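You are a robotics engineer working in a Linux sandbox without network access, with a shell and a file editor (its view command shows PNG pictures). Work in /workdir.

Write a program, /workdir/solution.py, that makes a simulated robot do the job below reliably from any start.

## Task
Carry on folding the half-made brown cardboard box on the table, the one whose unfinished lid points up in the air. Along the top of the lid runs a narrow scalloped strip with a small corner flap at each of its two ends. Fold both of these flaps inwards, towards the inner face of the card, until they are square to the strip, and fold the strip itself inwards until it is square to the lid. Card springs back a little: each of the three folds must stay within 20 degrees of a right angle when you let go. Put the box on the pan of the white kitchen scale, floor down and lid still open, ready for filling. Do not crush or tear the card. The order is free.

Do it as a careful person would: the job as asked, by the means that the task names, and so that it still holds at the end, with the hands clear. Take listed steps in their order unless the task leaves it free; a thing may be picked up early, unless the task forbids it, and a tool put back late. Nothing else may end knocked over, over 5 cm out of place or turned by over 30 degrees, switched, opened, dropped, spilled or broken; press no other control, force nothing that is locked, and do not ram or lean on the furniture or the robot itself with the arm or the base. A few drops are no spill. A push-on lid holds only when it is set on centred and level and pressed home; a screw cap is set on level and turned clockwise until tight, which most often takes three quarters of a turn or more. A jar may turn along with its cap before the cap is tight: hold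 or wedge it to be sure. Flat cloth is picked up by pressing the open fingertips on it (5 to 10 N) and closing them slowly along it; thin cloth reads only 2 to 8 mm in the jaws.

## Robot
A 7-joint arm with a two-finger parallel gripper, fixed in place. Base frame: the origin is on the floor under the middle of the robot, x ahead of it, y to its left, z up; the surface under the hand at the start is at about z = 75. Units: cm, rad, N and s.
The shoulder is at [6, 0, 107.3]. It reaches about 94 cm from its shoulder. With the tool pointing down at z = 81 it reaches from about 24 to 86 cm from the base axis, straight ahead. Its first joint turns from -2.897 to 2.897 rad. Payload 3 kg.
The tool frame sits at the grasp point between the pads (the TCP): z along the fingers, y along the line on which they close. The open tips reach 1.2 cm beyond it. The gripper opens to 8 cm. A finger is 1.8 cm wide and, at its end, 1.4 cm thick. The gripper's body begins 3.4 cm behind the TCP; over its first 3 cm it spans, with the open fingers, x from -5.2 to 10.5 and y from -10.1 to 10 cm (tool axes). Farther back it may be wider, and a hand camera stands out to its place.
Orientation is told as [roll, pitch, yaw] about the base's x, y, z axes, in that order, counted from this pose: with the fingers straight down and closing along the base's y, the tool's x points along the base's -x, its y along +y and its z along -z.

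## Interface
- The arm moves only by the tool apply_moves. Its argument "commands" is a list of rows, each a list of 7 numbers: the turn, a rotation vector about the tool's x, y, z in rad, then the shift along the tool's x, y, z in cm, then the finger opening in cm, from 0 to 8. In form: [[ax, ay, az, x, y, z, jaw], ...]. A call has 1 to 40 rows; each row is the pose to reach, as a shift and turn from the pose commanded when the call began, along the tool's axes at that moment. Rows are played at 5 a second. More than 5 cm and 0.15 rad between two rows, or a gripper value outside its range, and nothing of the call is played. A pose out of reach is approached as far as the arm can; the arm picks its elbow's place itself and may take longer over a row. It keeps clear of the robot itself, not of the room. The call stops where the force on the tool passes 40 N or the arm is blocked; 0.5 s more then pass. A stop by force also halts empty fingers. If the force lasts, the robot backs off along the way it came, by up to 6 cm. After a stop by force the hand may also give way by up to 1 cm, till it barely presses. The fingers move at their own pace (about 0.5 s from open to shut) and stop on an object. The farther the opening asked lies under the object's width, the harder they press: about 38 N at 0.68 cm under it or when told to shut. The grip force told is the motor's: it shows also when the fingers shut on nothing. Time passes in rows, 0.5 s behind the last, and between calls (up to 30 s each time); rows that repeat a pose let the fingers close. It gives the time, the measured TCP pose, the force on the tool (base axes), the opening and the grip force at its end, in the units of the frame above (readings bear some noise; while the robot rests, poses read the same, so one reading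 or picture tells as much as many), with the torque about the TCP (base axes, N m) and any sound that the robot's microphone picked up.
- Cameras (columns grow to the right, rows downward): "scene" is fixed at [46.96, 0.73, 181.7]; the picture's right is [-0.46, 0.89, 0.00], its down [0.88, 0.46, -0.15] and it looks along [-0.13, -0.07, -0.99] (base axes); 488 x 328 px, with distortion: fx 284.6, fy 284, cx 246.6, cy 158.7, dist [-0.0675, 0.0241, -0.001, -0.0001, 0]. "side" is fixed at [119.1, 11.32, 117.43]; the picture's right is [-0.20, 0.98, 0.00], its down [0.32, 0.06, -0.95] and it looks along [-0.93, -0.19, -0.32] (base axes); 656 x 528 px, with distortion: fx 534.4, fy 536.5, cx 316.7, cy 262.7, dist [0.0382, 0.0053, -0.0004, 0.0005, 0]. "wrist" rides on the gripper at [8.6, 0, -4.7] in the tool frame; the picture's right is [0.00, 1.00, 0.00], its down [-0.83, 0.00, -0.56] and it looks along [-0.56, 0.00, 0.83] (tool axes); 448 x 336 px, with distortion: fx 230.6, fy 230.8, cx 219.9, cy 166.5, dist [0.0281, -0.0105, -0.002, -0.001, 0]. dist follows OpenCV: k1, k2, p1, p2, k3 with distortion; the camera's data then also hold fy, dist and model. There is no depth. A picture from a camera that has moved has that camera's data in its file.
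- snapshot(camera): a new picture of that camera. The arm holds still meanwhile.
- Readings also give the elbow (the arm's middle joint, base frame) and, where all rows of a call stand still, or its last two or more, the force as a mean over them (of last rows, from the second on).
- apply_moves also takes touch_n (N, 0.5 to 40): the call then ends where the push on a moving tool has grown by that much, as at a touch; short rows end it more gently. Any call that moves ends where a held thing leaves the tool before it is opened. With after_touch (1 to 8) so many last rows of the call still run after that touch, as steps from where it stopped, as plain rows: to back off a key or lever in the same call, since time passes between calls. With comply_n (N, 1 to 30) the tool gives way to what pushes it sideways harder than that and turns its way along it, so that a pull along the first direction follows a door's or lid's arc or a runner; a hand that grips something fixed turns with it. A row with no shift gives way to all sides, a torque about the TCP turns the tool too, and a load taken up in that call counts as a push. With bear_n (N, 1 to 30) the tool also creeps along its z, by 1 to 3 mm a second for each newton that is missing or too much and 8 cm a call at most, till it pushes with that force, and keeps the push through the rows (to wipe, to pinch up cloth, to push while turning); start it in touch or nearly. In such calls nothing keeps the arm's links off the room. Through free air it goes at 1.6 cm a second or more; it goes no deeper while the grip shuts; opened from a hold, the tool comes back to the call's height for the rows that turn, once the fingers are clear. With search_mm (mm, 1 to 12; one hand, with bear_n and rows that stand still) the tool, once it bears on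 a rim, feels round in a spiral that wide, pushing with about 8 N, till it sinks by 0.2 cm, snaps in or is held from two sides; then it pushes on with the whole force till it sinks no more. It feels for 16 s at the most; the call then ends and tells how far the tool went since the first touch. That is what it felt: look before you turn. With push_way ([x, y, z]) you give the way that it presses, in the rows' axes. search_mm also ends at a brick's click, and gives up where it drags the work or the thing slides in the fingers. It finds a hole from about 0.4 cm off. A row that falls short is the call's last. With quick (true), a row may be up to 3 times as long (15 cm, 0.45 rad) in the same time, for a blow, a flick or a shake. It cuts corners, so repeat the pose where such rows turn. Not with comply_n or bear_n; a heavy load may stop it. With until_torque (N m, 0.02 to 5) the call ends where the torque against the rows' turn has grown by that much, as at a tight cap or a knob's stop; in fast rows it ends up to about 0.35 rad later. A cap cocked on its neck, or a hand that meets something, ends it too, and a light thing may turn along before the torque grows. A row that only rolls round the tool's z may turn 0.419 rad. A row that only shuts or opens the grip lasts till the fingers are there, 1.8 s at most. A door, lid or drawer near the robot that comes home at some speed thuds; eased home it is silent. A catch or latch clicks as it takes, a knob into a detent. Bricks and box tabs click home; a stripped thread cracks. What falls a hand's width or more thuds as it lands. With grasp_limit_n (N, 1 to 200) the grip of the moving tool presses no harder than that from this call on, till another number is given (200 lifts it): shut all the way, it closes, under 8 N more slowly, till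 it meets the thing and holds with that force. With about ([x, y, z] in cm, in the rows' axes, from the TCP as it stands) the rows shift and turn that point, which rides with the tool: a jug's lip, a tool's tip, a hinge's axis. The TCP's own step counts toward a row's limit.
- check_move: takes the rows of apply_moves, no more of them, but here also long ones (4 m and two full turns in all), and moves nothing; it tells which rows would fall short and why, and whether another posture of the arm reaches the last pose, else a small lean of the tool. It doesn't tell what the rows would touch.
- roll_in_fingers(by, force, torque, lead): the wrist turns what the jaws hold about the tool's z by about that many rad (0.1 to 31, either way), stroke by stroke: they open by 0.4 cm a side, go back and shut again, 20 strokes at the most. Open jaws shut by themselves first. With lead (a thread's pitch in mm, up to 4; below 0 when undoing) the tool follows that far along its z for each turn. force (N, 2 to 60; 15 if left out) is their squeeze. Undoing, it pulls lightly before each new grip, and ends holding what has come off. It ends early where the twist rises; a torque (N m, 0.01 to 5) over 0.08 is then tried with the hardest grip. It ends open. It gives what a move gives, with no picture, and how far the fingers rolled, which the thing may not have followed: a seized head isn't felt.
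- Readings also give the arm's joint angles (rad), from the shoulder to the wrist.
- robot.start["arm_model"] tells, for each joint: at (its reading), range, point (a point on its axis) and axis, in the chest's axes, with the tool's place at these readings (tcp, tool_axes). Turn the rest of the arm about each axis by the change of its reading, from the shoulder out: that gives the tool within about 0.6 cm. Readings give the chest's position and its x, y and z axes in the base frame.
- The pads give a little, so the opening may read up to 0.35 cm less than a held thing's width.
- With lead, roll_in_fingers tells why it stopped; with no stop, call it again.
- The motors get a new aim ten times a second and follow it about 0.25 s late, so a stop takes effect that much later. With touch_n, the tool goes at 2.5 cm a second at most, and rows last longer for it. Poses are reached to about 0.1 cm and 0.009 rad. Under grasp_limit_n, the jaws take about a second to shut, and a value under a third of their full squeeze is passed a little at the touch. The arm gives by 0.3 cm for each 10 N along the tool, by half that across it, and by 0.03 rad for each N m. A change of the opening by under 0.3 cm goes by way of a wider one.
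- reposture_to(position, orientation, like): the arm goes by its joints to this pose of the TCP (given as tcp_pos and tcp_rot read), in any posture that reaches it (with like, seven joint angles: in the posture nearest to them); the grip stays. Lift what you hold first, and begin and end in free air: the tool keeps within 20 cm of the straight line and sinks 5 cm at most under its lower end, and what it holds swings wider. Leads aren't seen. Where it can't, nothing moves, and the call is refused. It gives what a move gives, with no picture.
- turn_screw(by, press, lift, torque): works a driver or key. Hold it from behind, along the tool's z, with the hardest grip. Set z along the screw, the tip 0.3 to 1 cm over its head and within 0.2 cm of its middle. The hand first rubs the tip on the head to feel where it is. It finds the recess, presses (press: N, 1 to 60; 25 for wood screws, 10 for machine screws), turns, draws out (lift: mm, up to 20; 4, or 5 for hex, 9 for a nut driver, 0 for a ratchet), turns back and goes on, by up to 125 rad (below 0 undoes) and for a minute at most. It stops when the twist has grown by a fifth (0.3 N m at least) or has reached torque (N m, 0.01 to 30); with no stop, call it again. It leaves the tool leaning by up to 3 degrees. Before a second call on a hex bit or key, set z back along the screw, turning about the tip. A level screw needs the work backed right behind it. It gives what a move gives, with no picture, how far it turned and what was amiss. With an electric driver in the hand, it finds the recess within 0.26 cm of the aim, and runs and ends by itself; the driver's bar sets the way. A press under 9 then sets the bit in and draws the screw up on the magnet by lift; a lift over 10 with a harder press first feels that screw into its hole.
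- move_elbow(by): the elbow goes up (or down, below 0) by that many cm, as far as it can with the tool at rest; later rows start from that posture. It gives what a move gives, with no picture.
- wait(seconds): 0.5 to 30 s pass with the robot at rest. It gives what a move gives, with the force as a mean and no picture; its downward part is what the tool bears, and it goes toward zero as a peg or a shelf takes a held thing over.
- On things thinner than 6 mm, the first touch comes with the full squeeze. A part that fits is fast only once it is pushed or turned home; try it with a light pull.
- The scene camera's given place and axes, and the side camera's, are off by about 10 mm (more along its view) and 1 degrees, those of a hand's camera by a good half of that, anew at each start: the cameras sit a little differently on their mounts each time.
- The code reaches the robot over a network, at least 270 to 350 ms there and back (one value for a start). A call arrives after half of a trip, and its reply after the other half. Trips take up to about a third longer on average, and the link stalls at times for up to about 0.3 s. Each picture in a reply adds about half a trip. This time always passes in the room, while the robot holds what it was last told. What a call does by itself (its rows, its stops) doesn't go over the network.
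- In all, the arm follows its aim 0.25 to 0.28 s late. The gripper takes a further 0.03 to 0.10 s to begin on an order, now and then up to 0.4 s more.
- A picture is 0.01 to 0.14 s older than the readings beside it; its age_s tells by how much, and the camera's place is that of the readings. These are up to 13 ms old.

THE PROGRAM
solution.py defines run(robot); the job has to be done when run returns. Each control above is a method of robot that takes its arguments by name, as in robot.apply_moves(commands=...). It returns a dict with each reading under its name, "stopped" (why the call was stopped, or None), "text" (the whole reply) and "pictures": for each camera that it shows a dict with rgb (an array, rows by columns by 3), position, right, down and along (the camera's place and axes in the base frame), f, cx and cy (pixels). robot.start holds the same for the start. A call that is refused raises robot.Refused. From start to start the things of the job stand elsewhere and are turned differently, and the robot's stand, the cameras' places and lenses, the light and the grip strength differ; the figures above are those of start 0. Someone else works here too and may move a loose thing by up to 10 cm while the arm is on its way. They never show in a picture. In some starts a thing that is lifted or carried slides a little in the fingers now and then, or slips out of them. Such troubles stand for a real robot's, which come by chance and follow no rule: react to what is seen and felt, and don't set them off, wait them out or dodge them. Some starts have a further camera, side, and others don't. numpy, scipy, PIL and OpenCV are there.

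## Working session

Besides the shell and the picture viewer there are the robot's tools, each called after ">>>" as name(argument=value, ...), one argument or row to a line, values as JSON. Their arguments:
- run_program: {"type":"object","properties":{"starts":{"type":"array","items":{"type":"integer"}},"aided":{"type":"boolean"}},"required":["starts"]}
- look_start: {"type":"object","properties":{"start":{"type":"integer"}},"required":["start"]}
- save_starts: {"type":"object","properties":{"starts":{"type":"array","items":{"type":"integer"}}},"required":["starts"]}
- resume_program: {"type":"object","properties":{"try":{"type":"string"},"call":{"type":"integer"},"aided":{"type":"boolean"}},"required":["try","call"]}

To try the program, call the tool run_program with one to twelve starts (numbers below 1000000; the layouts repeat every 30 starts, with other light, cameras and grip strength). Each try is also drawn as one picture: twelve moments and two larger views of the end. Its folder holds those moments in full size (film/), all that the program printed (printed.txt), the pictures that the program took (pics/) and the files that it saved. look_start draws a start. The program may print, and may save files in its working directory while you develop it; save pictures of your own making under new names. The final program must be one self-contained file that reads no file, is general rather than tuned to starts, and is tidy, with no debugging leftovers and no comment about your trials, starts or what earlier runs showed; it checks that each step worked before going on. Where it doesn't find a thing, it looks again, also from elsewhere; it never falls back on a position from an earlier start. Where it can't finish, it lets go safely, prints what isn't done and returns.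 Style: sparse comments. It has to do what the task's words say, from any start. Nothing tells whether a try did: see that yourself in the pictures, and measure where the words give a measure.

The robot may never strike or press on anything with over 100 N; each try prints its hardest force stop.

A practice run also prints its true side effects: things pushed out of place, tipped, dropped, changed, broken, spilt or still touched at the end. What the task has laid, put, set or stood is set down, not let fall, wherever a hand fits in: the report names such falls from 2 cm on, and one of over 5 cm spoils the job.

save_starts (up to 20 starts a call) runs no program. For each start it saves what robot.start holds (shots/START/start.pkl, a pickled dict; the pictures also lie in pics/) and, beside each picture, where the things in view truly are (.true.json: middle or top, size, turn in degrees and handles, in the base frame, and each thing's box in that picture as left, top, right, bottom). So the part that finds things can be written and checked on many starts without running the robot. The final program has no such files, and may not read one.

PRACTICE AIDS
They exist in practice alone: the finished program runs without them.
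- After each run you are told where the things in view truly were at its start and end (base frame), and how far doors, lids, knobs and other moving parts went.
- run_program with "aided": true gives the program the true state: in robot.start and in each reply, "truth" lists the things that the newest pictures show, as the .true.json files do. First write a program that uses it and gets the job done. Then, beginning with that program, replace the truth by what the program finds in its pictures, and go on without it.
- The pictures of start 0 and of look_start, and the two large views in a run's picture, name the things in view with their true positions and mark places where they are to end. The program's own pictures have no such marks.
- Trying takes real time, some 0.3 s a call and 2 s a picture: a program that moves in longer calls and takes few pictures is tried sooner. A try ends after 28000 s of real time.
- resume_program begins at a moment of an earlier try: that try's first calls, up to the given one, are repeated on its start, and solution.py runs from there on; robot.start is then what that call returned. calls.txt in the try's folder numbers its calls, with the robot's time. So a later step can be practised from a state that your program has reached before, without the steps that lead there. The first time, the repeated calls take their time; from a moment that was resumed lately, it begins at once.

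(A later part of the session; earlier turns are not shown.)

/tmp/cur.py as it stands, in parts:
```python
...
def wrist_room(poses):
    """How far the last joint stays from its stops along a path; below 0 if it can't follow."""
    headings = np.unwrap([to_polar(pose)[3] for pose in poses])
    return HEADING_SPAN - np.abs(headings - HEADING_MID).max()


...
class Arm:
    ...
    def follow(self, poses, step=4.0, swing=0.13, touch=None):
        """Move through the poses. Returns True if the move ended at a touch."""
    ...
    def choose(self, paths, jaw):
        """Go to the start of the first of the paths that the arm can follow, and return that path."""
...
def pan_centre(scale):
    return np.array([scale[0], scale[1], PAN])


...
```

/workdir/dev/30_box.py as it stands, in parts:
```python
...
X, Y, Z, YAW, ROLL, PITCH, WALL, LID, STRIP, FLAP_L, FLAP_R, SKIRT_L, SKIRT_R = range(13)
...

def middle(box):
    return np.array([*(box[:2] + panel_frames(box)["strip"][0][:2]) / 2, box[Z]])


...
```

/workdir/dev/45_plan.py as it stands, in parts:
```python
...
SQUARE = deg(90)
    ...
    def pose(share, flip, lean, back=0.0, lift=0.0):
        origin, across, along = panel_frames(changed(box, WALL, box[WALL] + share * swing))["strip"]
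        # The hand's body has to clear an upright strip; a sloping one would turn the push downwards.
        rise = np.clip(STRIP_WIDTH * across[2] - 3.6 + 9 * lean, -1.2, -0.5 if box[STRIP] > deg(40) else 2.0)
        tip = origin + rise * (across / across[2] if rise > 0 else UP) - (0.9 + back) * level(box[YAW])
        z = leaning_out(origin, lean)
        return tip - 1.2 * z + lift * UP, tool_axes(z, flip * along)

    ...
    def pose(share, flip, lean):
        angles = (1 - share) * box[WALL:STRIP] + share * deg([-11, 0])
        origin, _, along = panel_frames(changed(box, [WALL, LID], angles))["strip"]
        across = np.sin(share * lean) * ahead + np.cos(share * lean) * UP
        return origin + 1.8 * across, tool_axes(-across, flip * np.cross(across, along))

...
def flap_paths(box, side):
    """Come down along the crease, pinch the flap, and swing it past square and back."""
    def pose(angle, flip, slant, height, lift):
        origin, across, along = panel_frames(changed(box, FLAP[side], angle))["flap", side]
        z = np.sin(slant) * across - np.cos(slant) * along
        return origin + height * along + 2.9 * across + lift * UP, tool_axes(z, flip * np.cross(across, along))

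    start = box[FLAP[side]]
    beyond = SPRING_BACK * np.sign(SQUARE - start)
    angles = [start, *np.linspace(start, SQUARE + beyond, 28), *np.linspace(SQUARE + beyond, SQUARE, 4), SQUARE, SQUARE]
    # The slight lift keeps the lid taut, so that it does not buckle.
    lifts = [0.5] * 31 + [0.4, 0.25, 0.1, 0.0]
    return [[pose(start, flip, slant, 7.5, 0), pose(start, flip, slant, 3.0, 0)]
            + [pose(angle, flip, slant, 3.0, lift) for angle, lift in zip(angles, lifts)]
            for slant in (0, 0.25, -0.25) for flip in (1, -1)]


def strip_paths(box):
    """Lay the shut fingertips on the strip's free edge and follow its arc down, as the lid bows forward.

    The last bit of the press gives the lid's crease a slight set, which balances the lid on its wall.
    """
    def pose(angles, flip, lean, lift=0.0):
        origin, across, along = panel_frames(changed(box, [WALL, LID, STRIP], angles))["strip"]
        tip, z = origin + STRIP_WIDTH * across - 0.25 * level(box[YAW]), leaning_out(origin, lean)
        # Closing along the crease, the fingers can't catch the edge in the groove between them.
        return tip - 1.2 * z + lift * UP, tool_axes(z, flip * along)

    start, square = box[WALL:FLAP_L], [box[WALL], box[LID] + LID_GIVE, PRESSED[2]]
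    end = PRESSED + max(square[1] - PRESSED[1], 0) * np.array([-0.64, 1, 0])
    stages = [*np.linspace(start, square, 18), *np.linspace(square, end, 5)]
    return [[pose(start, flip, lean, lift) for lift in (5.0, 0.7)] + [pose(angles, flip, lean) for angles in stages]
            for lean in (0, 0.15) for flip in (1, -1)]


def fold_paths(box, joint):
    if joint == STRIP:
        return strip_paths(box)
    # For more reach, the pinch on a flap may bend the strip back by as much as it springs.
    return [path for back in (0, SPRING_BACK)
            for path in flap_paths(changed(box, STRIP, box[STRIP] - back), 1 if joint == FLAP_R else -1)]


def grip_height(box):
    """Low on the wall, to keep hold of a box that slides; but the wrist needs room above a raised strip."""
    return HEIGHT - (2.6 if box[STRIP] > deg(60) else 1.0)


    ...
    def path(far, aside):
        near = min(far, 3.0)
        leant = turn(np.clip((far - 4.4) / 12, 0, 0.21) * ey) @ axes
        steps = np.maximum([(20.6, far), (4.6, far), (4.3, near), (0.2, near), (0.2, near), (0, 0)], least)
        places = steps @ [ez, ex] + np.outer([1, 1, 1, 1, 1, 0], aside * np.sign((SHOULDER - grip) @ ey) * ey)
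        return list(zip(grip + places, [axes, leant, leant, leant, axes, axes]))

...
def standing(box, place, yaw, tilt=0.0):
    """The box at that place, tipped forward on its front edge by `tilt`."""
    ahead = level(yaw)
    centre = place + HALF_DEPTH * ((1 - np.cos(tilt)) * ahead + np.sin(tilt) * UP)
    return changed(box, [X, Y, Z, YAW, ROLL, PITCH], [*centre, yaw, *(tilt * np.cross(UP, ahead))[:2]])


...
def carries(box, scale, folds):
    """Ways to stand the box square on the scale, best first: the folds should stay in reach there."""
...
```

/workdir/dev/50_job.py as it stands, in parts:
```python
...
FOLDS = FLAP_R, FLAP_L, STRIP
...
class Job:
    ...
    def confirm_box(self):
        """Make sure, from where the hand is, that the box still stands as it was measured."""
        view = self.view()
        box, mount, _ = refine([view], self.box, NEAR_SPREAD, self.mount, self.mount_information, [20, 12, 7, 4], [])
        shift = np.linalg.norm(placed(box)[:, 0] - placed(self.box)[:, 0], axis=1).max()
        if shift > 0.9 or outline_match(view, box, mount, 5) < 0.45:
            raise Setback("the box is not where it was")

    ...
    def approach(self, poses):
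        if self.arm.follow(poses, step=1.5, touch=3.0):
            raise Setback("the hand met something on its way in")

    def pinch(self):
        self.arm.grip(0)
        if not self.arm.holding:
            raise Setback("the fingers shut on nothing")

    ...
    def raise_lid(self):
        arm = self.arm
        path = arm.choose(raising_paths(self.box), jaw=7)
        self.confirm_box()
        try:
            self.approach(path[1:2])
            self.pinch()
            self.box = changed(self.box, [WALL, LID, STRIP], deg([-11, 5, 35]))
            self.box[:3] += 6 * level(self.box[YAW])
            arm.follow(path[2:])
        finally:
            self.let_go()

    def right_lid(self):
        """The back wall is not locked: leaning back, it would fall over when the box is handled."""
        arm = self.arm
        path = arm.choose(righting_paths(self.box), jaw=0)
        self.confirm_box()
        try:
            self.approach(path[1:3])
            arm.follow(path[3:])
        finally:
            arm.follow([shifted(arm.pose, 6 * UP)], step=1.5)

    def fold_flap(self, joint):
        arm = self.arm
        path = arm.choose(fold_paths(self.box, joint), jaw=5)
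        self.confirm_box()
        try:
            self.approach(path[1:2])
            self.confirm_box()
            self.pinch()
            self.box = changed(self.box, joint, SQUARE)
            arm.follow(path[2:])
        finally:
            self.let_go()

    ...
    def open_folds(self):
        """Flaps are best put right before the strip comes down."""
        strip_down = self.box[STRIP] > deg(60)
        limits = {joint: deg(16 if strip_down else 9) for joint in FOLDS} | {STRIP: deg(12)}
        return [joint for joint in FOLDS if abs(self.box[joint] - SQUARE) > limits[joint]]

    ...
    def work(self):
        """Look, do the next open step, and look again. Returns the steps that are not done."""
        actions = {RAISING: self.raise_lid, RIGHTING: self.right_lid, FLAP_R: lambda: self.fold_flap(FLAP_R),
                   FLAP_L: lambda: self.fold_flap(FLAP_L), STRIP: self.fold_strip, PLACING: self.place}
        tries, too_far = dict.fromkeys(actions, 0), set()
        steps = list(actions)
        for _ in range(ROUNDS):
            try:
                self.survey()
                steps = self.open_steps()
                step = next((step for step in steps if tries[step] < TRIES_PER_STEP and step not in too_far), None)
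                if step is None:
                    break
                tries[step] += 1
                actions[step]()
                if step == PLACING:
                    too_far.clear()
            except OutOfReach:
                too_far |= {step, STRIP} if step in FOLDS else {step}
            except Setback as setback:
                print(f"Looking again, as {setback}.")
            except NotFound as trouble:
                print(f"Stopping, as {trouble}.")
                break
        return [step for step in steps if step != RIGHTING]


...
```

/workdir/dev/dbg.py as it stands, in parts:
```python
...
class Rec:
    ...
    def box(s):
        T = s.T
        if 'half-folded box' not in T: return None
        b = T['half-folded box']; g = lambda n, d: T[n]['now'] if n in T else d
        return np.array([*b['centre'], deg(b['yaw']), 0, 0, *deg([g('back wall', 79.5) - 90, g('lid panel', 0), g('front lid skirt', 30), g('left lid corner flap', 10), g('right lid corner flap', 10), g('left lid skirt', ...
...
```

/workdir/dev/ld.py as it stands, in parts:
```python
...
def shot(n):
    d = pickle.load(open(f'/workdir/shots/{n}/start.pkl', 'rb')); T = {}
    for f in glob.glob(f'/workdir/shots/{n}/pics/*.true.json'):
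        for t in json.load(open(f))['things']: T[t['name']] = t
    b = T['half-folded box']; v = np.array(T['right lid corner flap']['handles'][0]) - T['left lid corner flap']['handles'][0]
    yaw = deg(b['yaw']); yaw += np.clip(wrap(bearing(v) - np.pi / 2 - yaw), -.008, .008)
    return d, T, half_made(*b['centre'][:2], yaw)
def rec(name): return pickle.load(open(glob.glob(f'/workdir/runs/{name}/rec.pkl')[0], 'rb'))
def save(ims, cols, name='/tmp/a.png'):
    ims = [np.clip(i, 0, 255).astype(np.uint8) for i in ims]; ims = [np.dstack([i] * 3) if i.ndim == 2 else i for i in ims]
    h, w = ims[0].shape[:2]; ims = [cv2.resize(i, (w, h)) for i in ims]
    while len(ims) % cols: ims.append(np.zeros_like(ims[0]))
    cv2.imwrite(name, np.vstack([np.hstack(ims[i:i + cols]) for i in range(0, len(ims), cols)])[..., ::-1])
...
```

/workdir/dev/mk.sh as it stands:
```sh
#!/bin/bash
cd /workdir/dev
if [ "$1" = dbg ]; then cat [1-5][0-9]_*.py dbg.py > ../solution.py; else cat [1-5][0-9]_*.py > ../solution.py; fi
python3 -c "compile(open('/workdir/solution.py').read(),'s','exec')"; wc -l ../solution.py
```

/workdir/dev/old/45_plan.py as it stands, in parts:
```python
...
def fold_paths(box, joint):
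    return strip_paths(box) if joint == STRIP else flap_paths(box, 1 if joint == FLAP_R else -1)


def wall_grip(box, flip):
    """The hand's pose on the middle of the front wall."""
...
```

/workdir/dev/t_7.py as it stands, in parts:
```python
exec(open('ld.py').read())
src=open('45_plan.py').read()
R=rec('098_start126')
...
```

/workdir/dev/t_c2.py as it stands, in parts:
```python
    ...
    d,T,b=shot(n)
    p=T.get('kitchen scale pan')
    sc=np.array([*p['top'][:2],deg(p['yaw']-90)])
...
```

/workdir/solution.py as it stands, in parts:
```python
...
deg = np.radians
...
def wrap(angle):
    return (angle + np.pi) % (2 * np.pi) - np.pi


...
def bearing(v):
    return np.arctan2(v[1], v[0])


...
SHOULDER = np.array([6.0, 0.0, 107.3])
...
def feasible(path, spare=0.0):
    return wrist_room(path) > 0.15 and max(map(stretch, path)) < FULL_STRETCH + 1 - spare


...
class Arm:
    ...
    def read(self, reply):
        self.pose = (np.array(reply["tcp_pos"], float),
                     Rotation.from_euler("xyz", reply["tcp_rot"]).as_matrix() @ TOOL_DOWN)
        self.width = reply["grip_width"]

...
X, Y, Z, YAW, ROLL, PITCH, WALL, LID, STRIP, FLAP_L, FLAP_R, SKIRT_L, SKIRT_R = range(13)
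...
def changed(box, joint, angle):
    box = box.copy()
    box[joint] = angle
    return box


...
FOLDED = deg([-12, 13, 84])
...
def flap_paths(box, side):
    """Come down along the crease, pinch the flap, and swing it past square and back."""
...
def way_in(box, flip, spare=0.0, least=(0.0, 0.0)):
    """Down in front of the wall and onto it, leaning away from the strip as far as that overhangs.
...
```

```bash
cd /workdir/dev; cat > t_8.py <<'E'
exec(open('ld.py').read())
for n in range(30):
    d,T,b=shot(n)
    b=changed(b,[WALL,LID],deg([-5,4]))
    o=[]
    for side in (1,-1):
        ps=flap_paths(b,side)
        k=[i for i,p in enumerate(ps) if feasible(p)]
        o.append((k[:1], round(float(max(map(stretch,ps[k[0]]))),1) if k else None))
    folded = changed(b, [WALL, LID, STRIP], FOLDED)
    print(n,'r %.0f'%np.linalg.norm((b[:3]-SHOULDER)[:2]),'face %.0f'%np.degrees(wrap(b[YAW]-bearing(b[:3]-SHOULDER))),o,'in %.1f'%max(map(stretch,way_in(folded,-1))))
E
python3 t_8.py; diff /workdir/runs/097*/solution.py final_v2.py 2>/dev/null | head -0; ls -d /workdir/runs/097*; diff final_v2.py $(ls -d /workdir/runs/097* | head -1)/solution.py | head -90
```

```text
0 r 37 face -25 [([1], 43.0), ([0], 36.5)] in 39.3
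1 r 45 face -102 [([0], 48.0), ([0], 28.8)] in 38.0
2 r 58 face 102 [([0], 41.2), ([1], 60.3)] in 49.9
3 r 48 face 180 [([0], 36.7), ([0], 36.7)] in 33.9
4 r 54 face 76 [([1], 41.4), ([1], 59.2)] in 50.1
5 r 40 face 96 [([0], 25.0), ([1], 44.1)] in 34.5
6 r 72 face -29 [([], None), ([0], 67.9)] in 70.3
7 r 41 face -34 [([1], 47.5), ([0], 38.4)] in 42.8
8 r 64 face 54 [([1], 55.7), ([1], 70.3)] in 63.1
9 r 40 face -137 [([0], 37.2), ([0], 21.7)] in 28.0
10 r 38 face 19 [([1], 38.7), ([1], 43.6)] in 40.7
11 r 54 face 102 [([0], 37.1), ([1], 56.2)] in 46.0
12 r 57 face 79 [([1], 43.5), ([1], 61.6)] in 52.3
13 r 46 face -11 [([1], 50.6), ([0], 47.6)] in 48.9
14 r 38 face 74 [([1], 27.0), ([1], 44.1)] in 35.8
15 r 56 face 10 [([1], 56.8), ([1], 59.9)] in 58.3
16 r 38 face -126 [([0], 36.9), ([0], 19.6)] in 27.7
17 r 55 face 7 [([1], 56.6), ([1], 58.8)] in 57.6
18 r 57 face 15 [([1], 56.9), ([1], 61.4)] in 59.2
19 r 49 face 62 [([1], 39.7), ([1], 55.4)] in 47.6
20 r 58 face 3 [([1], 60.2), ([1], 61.1)] in 60.7
21 r 44 face -114 [([0], 44.7), ([0], 26.1)] in 34.8
22 r 47 face 74 [([1], 35.4), ([1], 52.9)] in 44.2
23 r 58 face -76 [([0], 63.4), ([0], 45.5)] in 54.3
24 r 43 face -39 [([1], 49.5), ([0], 38.8)] in 44.1
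25 r 46 face -154 [([0], 40.4), ([0], 30.2)] in 33.1
26 r 63 face 106 [([0], 45.2), ([1], 64.0)] in 53.5
27 r 43 face 135 [([0], 24.6), ([1], 40.5)] in 31.0
28 r 53 face 24 [([1], 50.9), ([1], 58.0)] in 54.5
29 r 48 face -27 [([1], 53.7), ([0], 46.0)] in 49.8
/workdir/runs/097_start126
/workdir/runs/097_start156
/workdir/runs/097_start186
847a848,860
> def too_far_out(box):
>     """Whether a fold, or the front wall under the folded strip, would be beyond the arm's reach."""
>     righted, folded = changed(box, [WALL, LID], deg([-5, 5])), changed(box, [WALL, LID, STRIP], FOLDED)
>     choices = [fold_paths(righted, joint) for joint in FOLDS] + [[way_in(folded, flip, 1.0) for flip in (1, -1)]]
>     return (np.linalg.norm((box[:3] - SHOULDER)[:2]) > 58
>             and not all(any(feasible(path, 1.5) for path in paths) for paths in choices))
> 
> 
> def drawn_nearer(box, flip):
>     """The hand's pose once it has slid the box towards the shoulder."""
>     return shifted(wall_grip(box, flip), 0.1 * UP - 9 * level(bearing(box[:3] - SHOULDER)))
> 
> 
887c900
< RAISING, RIGHTING, PLACING = "raising", "righting", "placing"
---
> RAISING, NEARING, RIGHTING, PLACING = "raising", "nearing", "righting", "placing"
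1085a1099,1104
>     def take_hold(self, entry):
>         self.approach(entry[1:2])
>         self.confirm_box()
>         self.approach(entry[2:])
>         self.pinch()
> 
1086a1106
>         """Set down the box, if the fingers have shut on it, and take the hand away from the front wall."""
1087a1108,1110
>         if arm.jaw > 0:
>             arm.follow(way_out(self.box, flip, arm.pose[0]), step=2)
>             return
1099a1123,1133
>     def draw_nearer(self):
>         arm = self.arm
>         paths = {flip: way_in(self.box, flip) + [drawn_nearer(self.box, flip)] for flip in (-1, 1)}
>         path = arm.choose(paths.values(), jaw=8)
>         self.confirm_box()
>         try:
>             self.take_hold(path[:-1])
>             arm.follow(path[-1:], step=0.3, touch=2.5)
>         finally:
>             self.release(TABLE, 1 if path is paths[1] else -1)
> 
1123,1126c1157
<             self.approach(carry.entry[1:2])
<             self.confirm_box()
<             self.approach(carry.entry[2:])
<             self.pinch()
---
>             self.take_hold(carry.entry)
1130,1133c1161
<             if arm.jaw == 0:
<                 self.release(height, carry.flip)
<             else:
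<                 arm.follow(way_out(self.box, carry.flip, arm.pose[0]), step=2)
---
>             self.release(height, carry.flip)
1157,1160c1185,1189
<         folded = changed(self.box, [WALL, LID, STRIP], FOLDED)
<         if not any(feasible(way_in(folded, flip), 1.0) for flip in (1, -1)):
<             steps.sort(key=lambda step: step == STRIP)  # The folded strip would bar the way to the front wall.
<         return [RIGHTING] * int(overhang(self.box) > (2.0 if steps == [PLACING] else 2.9)) + steps
---
>         if overhang(self.box) > (2.0 if steps == [PLACING] else 2.9):
>             steps.insert(0, RIGHTING)
>         if STRIP in steps and self.box[Z] < TABLE + 0.6 and too_far_out(self.box):
>             steps.insert(int(overhang(self.box) > 4.5), NEARING)
>         return steps
1164,1165c1193,1195
<         actions = {RAISING: self.raise_lid, RIGHTING: self.right_lid, FLAP_R: lambda: self.fold_flap(FLAP_R),
<                    FLAP_L: lambda: self.fold_flap(FLAP_L), STRIP: self.fold_strip, PLACING: self.place}
---
>         actions = {RAISING: self.raise_lid, NEARING: self.draw_nearer, RIGHTING: self.right_lid,
>                    FLAP_R: lambda: self.fold_flap(FLAP_R), FLAP_L: lambda: self.fold_flap(FLAP_L),
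>                    STRIP: self.fold_strip, PLACING: self.place}
1167c1197
<         steps = list(actions)
---
>         steps = [*FOLDS, PLACING]
1177c1207
<                 if step == PLACING:
---
>                 if step in (NEARING, PLACING):
1186c1216
<         return [step for step in steps if step != RIGHTING]
---
>         return [step for step in steps if step in TASKS]
1194a1225,1296
> 
> 
```

```bash
cd /workdir/dev; cp 45_plan.py old/45_plan_v3a.py; cp 50_job.py old/50_job_v3a.py; python3 - <<'E'
s=open('45_plan.py').read()
old=s[s.index("    return [[pose(start, flip, slant, 7.5, 0), pose(start"):s.index("def strip_paths")]
new='''    # Under a folded strip the hand lies level, and its camera has to pass over the top.
    above, grips = (18, [(-1, 0)]) if strip_down(box) else (0, [(1, 0), (-1, 0), (1, 0.25), (1, -0.25), (-1, -0.25)])
    return [[pose(start, *grip, 7.5, above), pose(start, *grip, 7.5, 0), pose(start, *grip, 3.0, 0)]
            + [pose(angle, *grip, 3.0, lift) for angle, lift in zip(angles, lifts)] for grip in grips]


'''
s=s.replace(old,new)
old=s[s.index("    if joint == STRIP:\n        return strip_paths"):s.index("def grip_height")]
s=s.replace(old,"    return strip_paths(box) if joint == STRIP else flap_paths(box, 1 if joint == FLAP_R else -1)\n\n\n")
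s=s.replace("(2.6 if box[STRIP] > deg(60) else 1.0)","(2.6 if strip_down(box) else 1.0)")
open('45_plan.py','w').write(s)
s=open('30_box.py').read()
s=s.replace("def middle(box):","def strip_down(box):\n    return box[STRIP] > deg(60)\n\n\ndef middle(box):")
open('30_box.py','w').write(s)
s=open('50_job.py').read()
old="""            self.approach(path[1:2])
            self.confirm_box()
            self.pinch()
            self.box = changed(self.box, joint, SQUARE)
            arm.follow(path[2:])
"""
new="""            self.approach(path[1:3])
            self.confirm_box()
            self.pinch()
            self.box = changed(self.box, joint, SQUARE)
            arm.follow(path[3:])
"""
assert old in s; s=s.replace(old,new)
s=s.replace("""        strip_down = self.box[STRIP] > deg(60)
        limits = {joint: deg(16 if strip_down else 9)""","""        limits = {joint: deg(16 if strip_down(self.box) else 9)""")
s=s.replace("too_far |= {step, STRIP} if step in FOLDS else {step}","too_far.add(step)")
open('50_job.py','w').write(s)
E
cat > t_9.py <<'E'
exec(open('ld.py').read())
d,T,b=shot(6)
p=T.get('kitchen scale pan'); sc=np.array([*p['top'][:2],deg(p['yaw']-90)])
b=changed(b,[WALL,LID,STRIP,FLAP_L,FLAP_R],deg([-12,16,83,90,10]))
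print([ (round(float(max(map(stretch,p))),1), round(float(wrist_room(p)),2)) for p in fold_paths(b,FLAP_R)])
for c in carries(b,sc,{STRIP,FLAP_R})[:12]:
    g=standing(b,pan_centre(sc),c.arrival[YAW])
    print(round(np.degrees(wrap(c.arrival[YAW]))),c.flip,len(c.lift),feasible(c.path),round(float(max(map(stretch,c.path))),1),[(round(float(max(map(stretch,p))),1), round(float(wrist_room(p)),2)) for p in fold_paths(g,FLAP_R)+fold_paths(g,FLAP_L)])
E
python3 t_9.py; ./mk.sh dbg
```

```text
[(92.6, 1.22)]
-180 -1 8 False 74.6 [(59.5, 0.34), (75.1, 1.81)]
-180 -1 8 False 73.7 [(59.5, 0.34), (75.1, 1.81)]
-180 -1 30 True 71.2 [(59.5, 0.34), (75.1, 1.81)]
-180 -1 35 False 70.4 [(59.5, 0.34), (75.1, 1.81)]
-180 1 8 False 74.6 [(59.5, 0.34), (75.1, 1.81)]
-180 1 8 False 73.7 [(59.5, 0.34), (75.1, 1.81)]
-180 1 30 False 71.2 [(59.5, 0.34), (75.1, 1.81)]
-180 1 35 False 70.4 [(59.5, 0.34), (75.1, 1.81)]
-90 -1 8 False 73.7 [(62.2, -0.96), (58.4, 0.36)]
-90 -1 8 False 74.6 [(62.2, -0.96), (58.4, 0.36)]
-90 -1 23 True 70.4 [(62.2, -0.96), (58.4, 0.36)]
-90 -1 43 False 70.4 [(62.2, -0.96), (58.4, 0.36)]
1279 ../solution.py
```

>>> run_program(
  starts=[126,216,246],
  aided=true,
)

```text
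start 126: the program ran to its end; ended at 406 s after 177 calls; force stops 0; side effects: none; picture: runs/099_start126/film.png
truly, at the start (base frame, cm): right lid corner flap middle [42.5, 60.6, 95.9], turned to 10.0 degrees (shut 90.0, open 0.0); left lid corner flap middle [49.1, 41.0, 95.9], turned to 10.0 degrees (shut 90.0, open 0.0); front lid skirt middle [45.5, 50.7, 96.0], turned to 30.0 degrees (shut 90.0, open 0.0); half-folded box middle [53.8, 53.5, 75.0], turned 19.0 degrees; kitchen scale pan top [25.0, 74.7, 76.8], turned 0.0 degrees; lid left locking tongue middle [48.5, 40.5, 92.2], turned to -0.0 degrees (shut 11.0, open 0.0); left lid skirt middle [49.3, 40.9, 87.5], turned to -0.0 degrees (shut 90.0, open 0.0); lid panel middle [45.8, 50.8, 88.0], turned to -0.0 degrees (shut 90.0, open 0.0); lid right locking tongue middle [41.7, 60.6, 92.2], turned to -0.0 degrees (shut 11.0, open 0.0); right lid skirt middle [42.6, 60.8, 87.5], turned to -0.0 degrees (shut 90.0, open 0.0); back left corner flap middle [52.5, 44.9, 78.8], turned to 93.0 degrees (shut 90.0, open 0.0); back wall middle [47.5, 51.4, 78.5], turned to 79.5 degrees (shut 90.0, open 0.0); left wall middle [56.4, 45.9, 78.3], turned to 90.0 degrees (shut 90.0, open 0.0); front left locking tongue middle [59.5, 47.6, 79.6], turned to 25.0 degrees (shut 25.0, open 0.0); front left corner flap middle [59.2, 47.1, 78.5], turned to 90.0 degrees (shut 90.0, open 0.0); back right locking tongue middle [47.9, 60.0, 79.4], turned to -0.0 degrees (shut 25.0, open 0.0)
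truly, at the end (base frame, cm): right lid corner flap middle [26.9, 64.2, 95.3], turned to 10.7 degrees (shut 90.0, open 0.0); left lid corner flap middle [26.6, 82.8, 93.5], turned to 89.5 degrees (shut 90.0, open 0.0); front lid skirt middle [26.7, 74.6, 95.7], turned to 81.1 degrees (shut 90.0, open 0.0); half-folded box middle [25.0, 74.5, 76.8], turned -179.0 degrees; kitchen scale pan top [25.0, 74.7, 76.8], turned 0.0 degrees; lid right locking tongue middle [29.5, 64.0, 94.0], turned to 0.0 degrees (shut 11.0, open 0.0); right lid skirt middle [30.5, 64.1, 89.4], turned to 0.2 degrees (shut 90.0, open 0.0); lid panel middle [30.1, 74.6, 89.8], turned to 15.8 degrees (shut 90.0, open 0.0); lid left locking tongue middle [28.9, 85.2, 94.0], turned to 0.0 degrees (shut 11.0, open 0.0); front right locking tongue middle [21.7, 67.0, 81.4], turned to 25.0 degrees (shut 25.0, open 0.0); front right corner flap middle [22.1, 66.6, 80.3], turned to 90.0 degrees (shut 90.0, open 0.0); left lid skirt middle [30.0, 85.2, 89.4], turned to 0.2 degrees (shut 90.0, open 0.0); back right locking tongue middle [28.7, 66.6, 81.2], turned to 0.0 degrees (shut 25.0, open 0.0); right wall middle [25.2, 66.5, 80.1], turned to 90.0 degrees (shut 90.0, open 0.0); front wall middle [19.0, 74.4, 80.3], turned to 90.0 degrees (shut 90.0, open 0.0); back right corner flap middle [28.7, 66.9, 80.3], turned to 93.0 degrees (shut 90.0, open 0.0)
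truly, parts that move: right lid corner flap turns from 90 (shut) to 0 (open) degrees: 10 at the start, 10 to 10.7 on the way, 10.7 at the end; left lid corner flap turns from 90 (shut) to 0 (open) degrees: 10 at the start, 10 to 90.8 on the way, 89.5 at the end; front lid skirt turns from 90 (shut) to 0 (open) degrees: 30 at the start, 26.8 to 91.3 on the way, 81.1 at the end; lid left locking tongue turns from 11 (shut) to 0 (open) degrees: -0 at the start, -0 to -0 on the way, 0 at the end; left lid skirt turns from 90 (shut) to 0 (open) degrees: -0 at the start, -0 to 0.2 on the way, 0.2 at the end; lid panel turns from 90 (shut) to 0 (open) degrees: -0 at the start, -0 to 24.2 on the way, 15.8 at the end; lid right locking tongue turns from 11 (shut) to 0 (open) degrees: -0 at the start, -0 to -0 on the way, 0 at the end; right lid skirt turns from 90 (shut) to 0 (open) degrees: -0 at the start, -0 to 0.2 on the way, 0.2 at the end
S 6 -10 -1 29 10 10 err 0.1 1  m 0.84
S 21 -4 2 30 12 12 err 0.2 2  m 0.87
S 27 -4 3 28 11 13 err 0.1 3  m 0.85
S 45 -5 2 30 90 11 err 0.1 1  m 0.86
S 59 -11 16 84 89 8 err 0.1 3  m 0.89
  scale 65 0.2
  pinch 73 0.02
  hover 76 True (13, [77.9, 80.8]) 0.02 31.0
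  down 79 81.22 flip -1 None
S 88 -4 15 81 89 8 err 0.1 3  m 0.81
Looking again, as the box is not where it was.
S 99 -4 15 80 90 8 err 0.1 3  m 0.83
Looking again, as the box is not where it was.
S 110 -4 15 80 90 8 err 0.2 3  m 0.84
Looking again, as the box is not where it was.
Looking again, as a call was refused (it found no way there; nothing moved).
S 122 -4 15 80 90 8 err 0.1 3  m 0.84
Looking again, as the box is not where it was.
S 133 -4 15 80 90 8 err 0.1 3  m 0.83
Looking again, as the box is not where it was.
S 144 -4 15 80 90 8 err 0.1 3  m 0.84
Looking again, as the box is not where it was.
S 155 -4 15 80 90 8 err 0.1 3  m 0.83
Looking again, as the box is not where it was.
S 166 -4 15 80 90 8 err 0.1 3  m 0.83
Looking again, as the box is not where it was.
S 177 -4 15 80 90 8 err 0.1 3  m 0.84
Not done: folding the right corner flap square.

start 216: the program ran to its end; ended at 407 s after 176 calls; force stops 0; side effects: none; picture: runs/099_start216/film.png
truly, at the start (base frame, cm): right lid corner flap middle [42.5, 60.6, 95.9], turned to 10.0 degrees (shut 90.0, open 0.0); left lid corner flap middle [49.1, 41.0, 95.9], turned to 10.0 degrees (shut 90.0, open 0.0); front lid skirt middle [45.5, 50.7, 96.0], turned to 30.0 degrees (shut 90.0, open 0.0); half-folded box middle [53.8, 53.5, 75.0], turned 19.0 degrees; kitchen scale pan top [25.0, 74.7, 76.8], turned 0.0 degrees; lid left locking tongue middle [48.5, 40.5, 92.2], turned to -0.0 degrees (shut 11.0, open 0.0); lid right locking tongue middle [41.7, 60.6, 92.2], turned to -0.0 degrees (shut 11.0, open 0.0); lid panel middle [45.8, 50.8, 88.0], turned to -0.0 degrees (shut 90.0, open 0.0); left lid skirt middle [49.3, 40.9, 87.5], turned to -0.0 degrees (shut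 90.0, open 0.0); right lid skirt middle [42.6, 60.8, 87.5], turned to -0.0 degrees (shut 90.0, open 0.0); back wall middle [47.5, 51.4, 78.5], turned to 79.5 degrees (shut 90.0, open 0.0); kitchen scale tare button middle [30.5, 64.3, 76.9], slid to -0.0 (shut 0.0, open 0.2)
truly, at the end (base frame, cm): right lid corner flap middle [27.9, 64.1, 95.7], turned to 10.7 degrees (shut 90.0, open 0.0); left lid corner flap middle [27.6, 82.7, 93.9], turned to 89.6 degrees (shut 90.0, open 0.0); front lid skirt middle [27.8, 74.5, 96.1], turned to 81.4 degrees (shut 90.0, open 0.0); half-folded box middle [25.0, 74.4, 76.8], turned -179.0 degrees; kitchen scale pan top [25.0, 74.7, 76.8], turned 0.0 degrees; lid right locking tongue middle [30.3, 63.9, 94.2], turned to 0.0 degrees (shut 11.0, open 0.0); right lid skirt middle [30.9, 64.0, 89.5], turned to 0.1 degrees (shut 90.0, open 0.0); lid panel middle [30.7, 74.5, 89.9], turned to 10.4 degrees (shut 90.0, open 0.0); lid left locking tongue middle [30.1, 85.1, 94.2], turned to 0.0 degrees (shut 11.0, open 0.0); front right locking tongue middle [21.6, 66.9, 81.4], turned to 25.0 degrees (shut 25.0, open 0.0); front right corner flap middle [22.0, 66.6, 80.3], turned to 90.0 degrees (shut 90.0, open 0.0); left lid skirt middle [30.6, 85.0, 89.5], turned to 0.1 degrees (shut 90.0, open 0.0); back right locking tongue middle [28.6, 66.5, 81.2], turned to -0.0 degrees (shut 25.0, open 0.0); right wall middle [25.1, 66.4, 80.1], turned to 90.0 degrees (shut 90.0, open 0.0); front wall middle [19.0, 74.3, 80.3], turned to 90.0 degrees (shut 90.0, open 0.0); back right corner flap middle [28.7, 66.8, 80.3], turned to 93.0 degrees (shut 90.0, open 0.0)
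truly, parts that move: right lid corner flap turns from 90 (shut) to 0 (open) degrees: 10 at the start, 10 to 10.7 on the way, 10.7 at the end; left lid corner flap turns from 90 (shut) to 0 (open) degrees: 10 at the start, 10 to 90.6 on the way, 89.6 at the end; front lid skirt turns from 90 (shut) to 0 (open) degrees: 30 at the start, 26.7 to 91.2 on the way, 81.4 at the end; lid left locking tongue turns from 11 (shut) to 0 (open) degrees: -0 at the start, -0 to -0 on the way, 0 at the end; lid right locking tongue turns from 11 (shut) to 0 (open) degrees: -0 at the start, -0 to -0 on the way, 0 at the end; lid panel turns from 90 (shut) to 0 (open) degrees: -0 at the start, -0 to 19.6 on the way, 10.4 at the end; left lid skirt turns from 90 (shut) to 0 (open) degrees: -0 at the start, -0 to 0.1 on the way, 0.1 at the end; right lid skirt turns from 90 (shut) to 0 (open) degrees: -0 at the start, -0 to 0.1 on the way, 0.1 at the end
S 6 -9 -1 29 10 10 err 0.1 1  m 0.82
S 21 -4 2 30 10 12 err 0.1 1  m 0.88
S 27 -4 2 29 11 12 err 0.1 2  m 0.88
S 45 -4 1 27 89 12 err 0.2 2  m 0.89
S 59 -9 9 83 89 8 err 0.2 2  m 0.88
  scale 65 0.1
  hover 76 True (13, [78.1, 80.9]) 0.03 45.1
  down 79 81.22 flip -1 None
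S 88 -4 10 81 89 8 err 0.1 3  m 0.85
Looking again, as the box is not where it was.
S 99 -4 10 81 90 8 err 0.2 2  m 0.84
Looking again, as the box is not where it was.
S 110 -4 10 81 90 9 err 0.2 2  m 0.85
Looking again, as the box is not where it was.
S 121 -4 10 81 89 9 err 0.2 2  m 0.85
Looking again, as the box is not where it was.
S 132 -4 10 81 89 9 err 0.2 2  m 0.84
Looking again, as the box is not where it was.
S 143 -4 10 81 89 9 err 0.2 2  m 0.85
Looking again, as the box is not where it was.
S 154 -4 10 81 89 9 err 0.2 2  m 0.85
Looking again, as the box is not where it was.
S 165 -4 10 81 89 9 err 0.2 2  m 0.85
Looking again, as the box is not where it was.
S 176 -4 10 81 89 9 err 0.2 2  m 0.85
Not done: folding the right corner flap square.

start 246: the program ran to its end; ended at 399 s after 176 calls; force stops 0; side effects: none; picture: runs/099_start246/film.png
truly, at the start (base frame, cm): right lid corner flap middle [42.5, 60.6, 95.9], turned to 10.0 degrees (shut 90.0, open 0.0); left lid corner flap middle [49.1, 41.0, 95.9], turned to 10.0 degrees (shut 90.0, open 0.0); front lid skirt middle [45.5, 50.7, 96.0], turned to 30.0 degrees (shut 90.0, open 0.0); half-folded box middle [53.8, 53.5, 75.0], turned 19.0 degrees; kitchen scale pan top [25.0, 74.7, 76.8], turned 0.0 degrees; lid left locking tongue middle [48.5, 40.5, 92.2], turned to -0.0 degrees (shut 11.0, open 0.0); left lid skirt middle [49.3, 40.9, 87.5], turned to -0.0 degrees (shut 90.0, open 0.0); lid panel middle [45.8, 50.8, 88.0], turned to -0.0 degrees (shut 90.0, open 0.0)
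truly, at the end (base frame, cm): right lid corner flap middle [26.9, 64.3, 95.5], turned to 10.7 degrees (shut 90.0, open 0.0); left lid corner flap middle [27.1, 82.8, 93.7], turned to 89.4 degrees (shut 90.0, open 0.0); front lid skirt middle [27.0, 74.6, 95.9], turned to 81.2 degrees (shut 90.0, open 0.0); half-folded box middle [25.0, 74.6, 76.8], turned 180.0 degrees; kitchen scale pan top [25.0, 74.7, 76.8], turned 0.0 degrees; right lid skirt middle [30.2, 64.1, 89.4], turned to 0.1 degrees (shut 90.0, open 0.0); lid panel middle [30.2, 74.6, 89.9], turned to 12.4 degrees (shut 90.0, open 0.0); lid left locking tongue middle [29.6, 85.2, 94.1], turned to 0.0 degrees (shut 11.0, open 0.0); front right locking tongue middle [21.4, 67.2, 81.4], turned to 25.0 degrees (shut 25.0, open 0.0); front right corner flap middle [21.8, 66.8, 80.3], turned to 90.0 degrees (shut 90.0, open 0.0); left lid skirt middle [30.4, 85.1, 89.4], turned to 0.1 degrees (shut 90.0, open 0.0); back right locking tongue middle [28.4, 66.6, 81.2], turned to -0.0 degrees (shut 25.0, open 0.0); right wall middle [24.9, 66.6, 80.1], turned to 90.0 degrees (shut 90.0, open 0.0); front wall middle [19.0, 74.7, 80.3], turned to 90.0 degrees (shut 90.0, open 0.0); back right corner flap middle [28.4, 66.9, 80.3], turned to 93.0 degrees (shut 90.0, open 0.0); front left locking tongue middle [21.5, 82.1, 81.4], turned to 25.0 degrees (shut 25.0, open 0.0)
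truly, parts that move: right lid corner flap turns from 90 (shut) to 0 (open) degrees: 10 at the start, 10 to 10.7 on the way, 10.7 at the end; left lid corner flap turns from 90 (shut) to 0 (open) degrees: 10 at the start, 10 to 90.2 on the way, 89.4 at the end; front lid skirt turns from 90 (shut) to 0 (open) degrees: 30 at the start, 27.7 to 91.2 on the way, 81.2 at the end; lid left locking tongue turns from 11 (shut) to 0 (open) degrees: -0 at the start, -0 to -0 on the way, 0 at the end; left lid skirt turns from 90 (shut) to 0 (open) degrees: -0 at the start, -0 to 0.1 on the way, 0.1 at the end; lid panel turns from 90 (shut) to 0 (open) degrees: -0 at the start, -0 to 21.2 on the way, 12.4 at the end; right lid skirt turns from 90 (shut) to 0 (open) degrees: -0 at the start, -0 to 0.1 on the way, 0.1 at the end; back wall turns from 90 (shut) to 0 (open) degrees: 79.5 at the start, 78.1 to 89.3 on the way, 87.4 at the end
S 6 -9 -2 29 10 10 err 0.1 1  m 0.77
S 21 -6 4 30 11 11 err 0.1 1  m 0.87
S 27 -6 5 28 11 11 err 0.1 2  m 0.85
S 45 -4 1 28 89 12 err 0.1 1  m 0.87
S 59 -10 12 83 89 7 err 0.1 3  m 0.89
  scale 65 0.1
  hover 76 True (13, [78.0, 80.8]) 0.07 30.1
  down 79 81.19 flip -1 None
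S 88 -3 13 80 89 7 err 0.1 3  m 0.83
Looking again, as the box is not where it was.
S 99 -3 12 80 89 8 err 0.1 3  m 0.83
Looking again, as the box is not where it was.
S 110 -3 12 80 89 7 err 0.1 3  m 0.84
Looking again, as the box is not where it was.
S 121 -3 12 80 89 8 err 0.1 3  m 0.84
Looking again, as the box is not where it was.
S 132 -3 12 80 89 7 err 0.1 3  m 0.84
Looking again, as the box is not where it was.
S 143 -3 12 80 89 8 err 0.1 3  m 0.84
Looking again, as the box is not where it was.
S 154 -3 12 80 89 8 err 0.1 3  m 0.85
Looking again, as the box is not where it was.
S 165 -3 12 80 89 8 err 0.1 3  m 0.83
Looking again, as the box is not where it was.
S 176 -3 12 80 89 7 err 0.1 3  m 0.83
Not done: folding the right corner flap square.
```

```bash
cd /workdir/dev; python3 - <<'E'
s=open('50_job.py').read()
old="""        path = arm.choose(fold_paths(self.box, joint), jaw=5)
        self.confirm_box()
        try:
            self.approach(path[1:3])
            self.confirm_box()
"""
new="""        path = arm.choose(fold_paths(self.box, joint), jaw=5)
        try:
            for pose in path[1:3]:
                self.approach([pose])
                self.confirm_box()
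"""
assert old in s; s=s.replace(old,new)
open('50_job.py','w').write(s)
E
./mk.sh dbg; sed -n 86,94p ../runs/099_start246/calls.txt; python3 - <<'E'
import os; os.chdir('/workdir/dev')
exec(open('ld.py').read())
R=rec('099_start246')
e=[e for e in R['log'] if 'confirm_box<fold_flap' in e['tag'] and e['n']>88][0]
print(e['n'],e['pose'][0],e['pose'][1]); save([e['pic']['rgb']],1)
E
```

```text
1279 ../solution.py
86 205.3 s snapshot
87 209.7 s reposture_to
88 210.0 s snapshot
89 218.2 s reposture_to
90 219.2 s apply_moves
91 219.5 s check_move
92 219.8 s snapshot
93 223.0 s reposture_to
94 224.0 s apply_moves
92 [ 21.76  63.59 113.57] [[ 0.01  0.    1.  ]
 [ 0.99 -0.13 -0.01]
 [ 0.13  0.99 -0.  ]]
```

View /tmp/a.png

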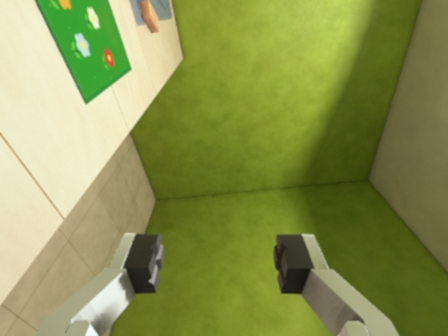

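>>> resume_program(
  try="099_start246",
  call=88,
  aided=true,
)

```text
start 246: the program ran to its end; ended at 741 s after 237 calls; force stops 0; side effects: none; picture: runs/100_start246/film.png
truly, at the start (base frame, cm): right lid corner flap middle [42.5, 60.6, 95.9], turned to 10.0 degrees (shut 90.0, open 0.0); left lid corner flap middle [49.1, 41.0, 95.9], turned to 10.0 degrees (shut 90.0, open 0.0); front lid skirt middle [45.5, 50.7, 96.0], turned to 30.0 degrees (shut 90.0, open 0.0); half-folded box middle [53.8, 53.5, 75.0], turned 19.0 degrees; kitchen scale pan top [25.0, 74.7, 76.8], turned 0.0 degrees; lid left locking tongue middle [48.5, 40.5, 92.2], turned to -0.0 degrees (shut 11.0, open 0.0); left lid skirt middle [49.3, 40.9, 87.5], turned to -0.0 degrees (shut 90.0, open 0.0); lid panel middle [45.8, 50.8, 88.0], turned to -0.0 degrees (shut 90.0, open 0.0)
truly, at the end (base frame, cm): right lid corner flap middle [32.0, 64.3, 95.7], turned to 10.7 degrees (shut 90.0, open 0.0); left lid corner flap middle [32.1, 82.8, 93.9], turned to 89.4 degrees (shut 90.0, open 0.0); front lid skirt middle [32.1, 74.6, 96.1], turned to 81.2 degrees (shut 90.0, open 0.0); half-folded box middle [28.9, 74.6, 76.8], turned 179.0 degrees; kitchen scale pan top [25.0, 74.7, 76.8], turned 0.0 degrees; lid panel middle [35.0, 74.6, 89.9], turned to 12.4 degrees (shut 90.0, open 0.0); left lid skirt middle [35.1, 85.1, 89.4], turned to 0.1 degrees (shut 90.0, open 0.0); right lid skirt middle [34.9, 64.1, 89.4], turned to 0.1 degrees (shut 90.0, open 0.0); front left locking tongue middle [25.5, 82.1, 81.4], turned to 25.0 degrees (shut 25.0, open 0.0); front right locking tongue middle [25.4, 67.2, 81.4], turned to 25.0 degrees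 (shut 25.0, open 0.0); front wall middle [22.9, 74.7, 80.3], turned to 90.0 degrees (shut 90.0, open 0.0); back right locking tongue middle [32.4, 66.6, 81.2], turned to -0.0 degrees (shut 25.0, open 0.0); front left corner flap middle [26.0, 82.5, 80.3], turned to 90.0 degrees (shut 90.0, open 0.0); back left corner flap middle [32.7, 82.3, 80.4], turned to 93.0 degrees (shut 90.0, open 0.0); front right corner flap middle [25.8, 66.8, 80.3], turned to 90.0 degrees (shut 90.0, open 0.0); left wall middle [29.0, 82.6, 80.1], turned to 90.0 degrees (shut 90.0, open 0.0)
truly, parts that move: right lid corner flap turns from 90 (shut) to 0 (open) degrees: 10 at the start, 10 to 10.7 on the way, 10.7 at the end; left lid corner flap turns from 90 (shut) to 0 (open) degrees: 10 at the start, 10 to 90.2 on the way, 89.4 at the end; front lid skirt turns from 90 (shut) to 0 (open) degrees: 30 at the start, 27.7 to 91.2 on the way, 81.2 at the end; lid left locking tongue turns from 11 (shut) to 0 (open) degrees: -0 at the start, -0 to -0 on the way, 0 at the end; left lid skirt turns from 90 (shut) to 0 (open) degrees: -0 at the start, -0 to 0.1 on the way, 0.1 at the end; lid panel turns from 90 (shut) to 0 (open) degrees: -0 at the start, -0 to 21.2 on the way, 12.4 at the end; right lid skirt turns from 90 (shut) to 0 (open) degrees: -0 at the start, -0 to 0.1 on the way, 0.1 at the end; back wall turns from 90 (shut) to 0 (open) degrees: 79.5 at the start, 78.1 to 89.3 on the way, 84.1 at the end
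S 19 -3 13 80 88 8 err 1.8 3  m 0.85
Looking again, as the box is not where it was.
S 34 -3 12 81 89 8 err 1.9 3  m 0.84
Looking again, as the box is not where it was.
S 49 -3 12 81 89 8 err 1.8 3  m 0.86
Looking again, as the box is not where it was.
S 64 -3 12 81 89 8 err 1.9 3  m 0.84
Looking again, as the box is not where it was.
S 79 -3 12 80 89 8 err 1.9 3  m 0.85
Looking again, as the box is not where it was.
Looking again, as a call was refused (it found no way there; nothing moved).
S 95 -3 12 80 89 8 err 1.9 3  m 0.85
Looking again, as the box is not where it was.
S 110 -3 12 81 89 8 err 1.9 3  m 0.85
Looking again, as the box is not where it was.
S 125 -3 12 81 89 8 err 1.9 3  m 0.84
Looking again, as the box is not where it was.
S 140 -3 12 81 89 8 err 1.9 3  m 0.86
Looking again, as the box is not where it was.
S 155 -3 12 81 89 7 err 1.9 3  m 0.85
  scale 180 0.3
  # moved 187 apply_moves t 638.6 [25.  74.6 76.8 25.  74.7 76.8] -> [28.6 74.6 76.8 25.  74.7 76.8] tcp [16.16, 75.5, 79.36]
Looking again, as the hand met something on its way in.
S 195 -7 12 80 88 8 err 1.9 2  m 0.80
  scale 235 0.3
Stopping, as the scale can't be made out.
Not done: folding the right corner flap square.
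Not done: putting the box on the scale's pan.
```

```bash
cd /workdir/dev; grep -n "def fold_flap" -A 14 50_job.py; ./mk.sh dbg; ls -d ../runs/10*
```

```text
165:    def fold_flap(self, joint):
166-        arm = self.arm
167-        path = arm.choose(fold_paths(self.box, joint), jaw=5)
168-        try:
169-            for pose in path[1:3]:
170-                self.approach([pose])
171-                self.confirm_box()
172-            self.pinch()
173-            self.box = changed(self.box, joint, SQUARE)
174-            arm.follow(path[3:])
175-        finally:
176-            self.let_go()
177-
178-    def fold_strip(self):
179-        arm = self.arm
1279 ../solution.py
../runs/100_start246
```

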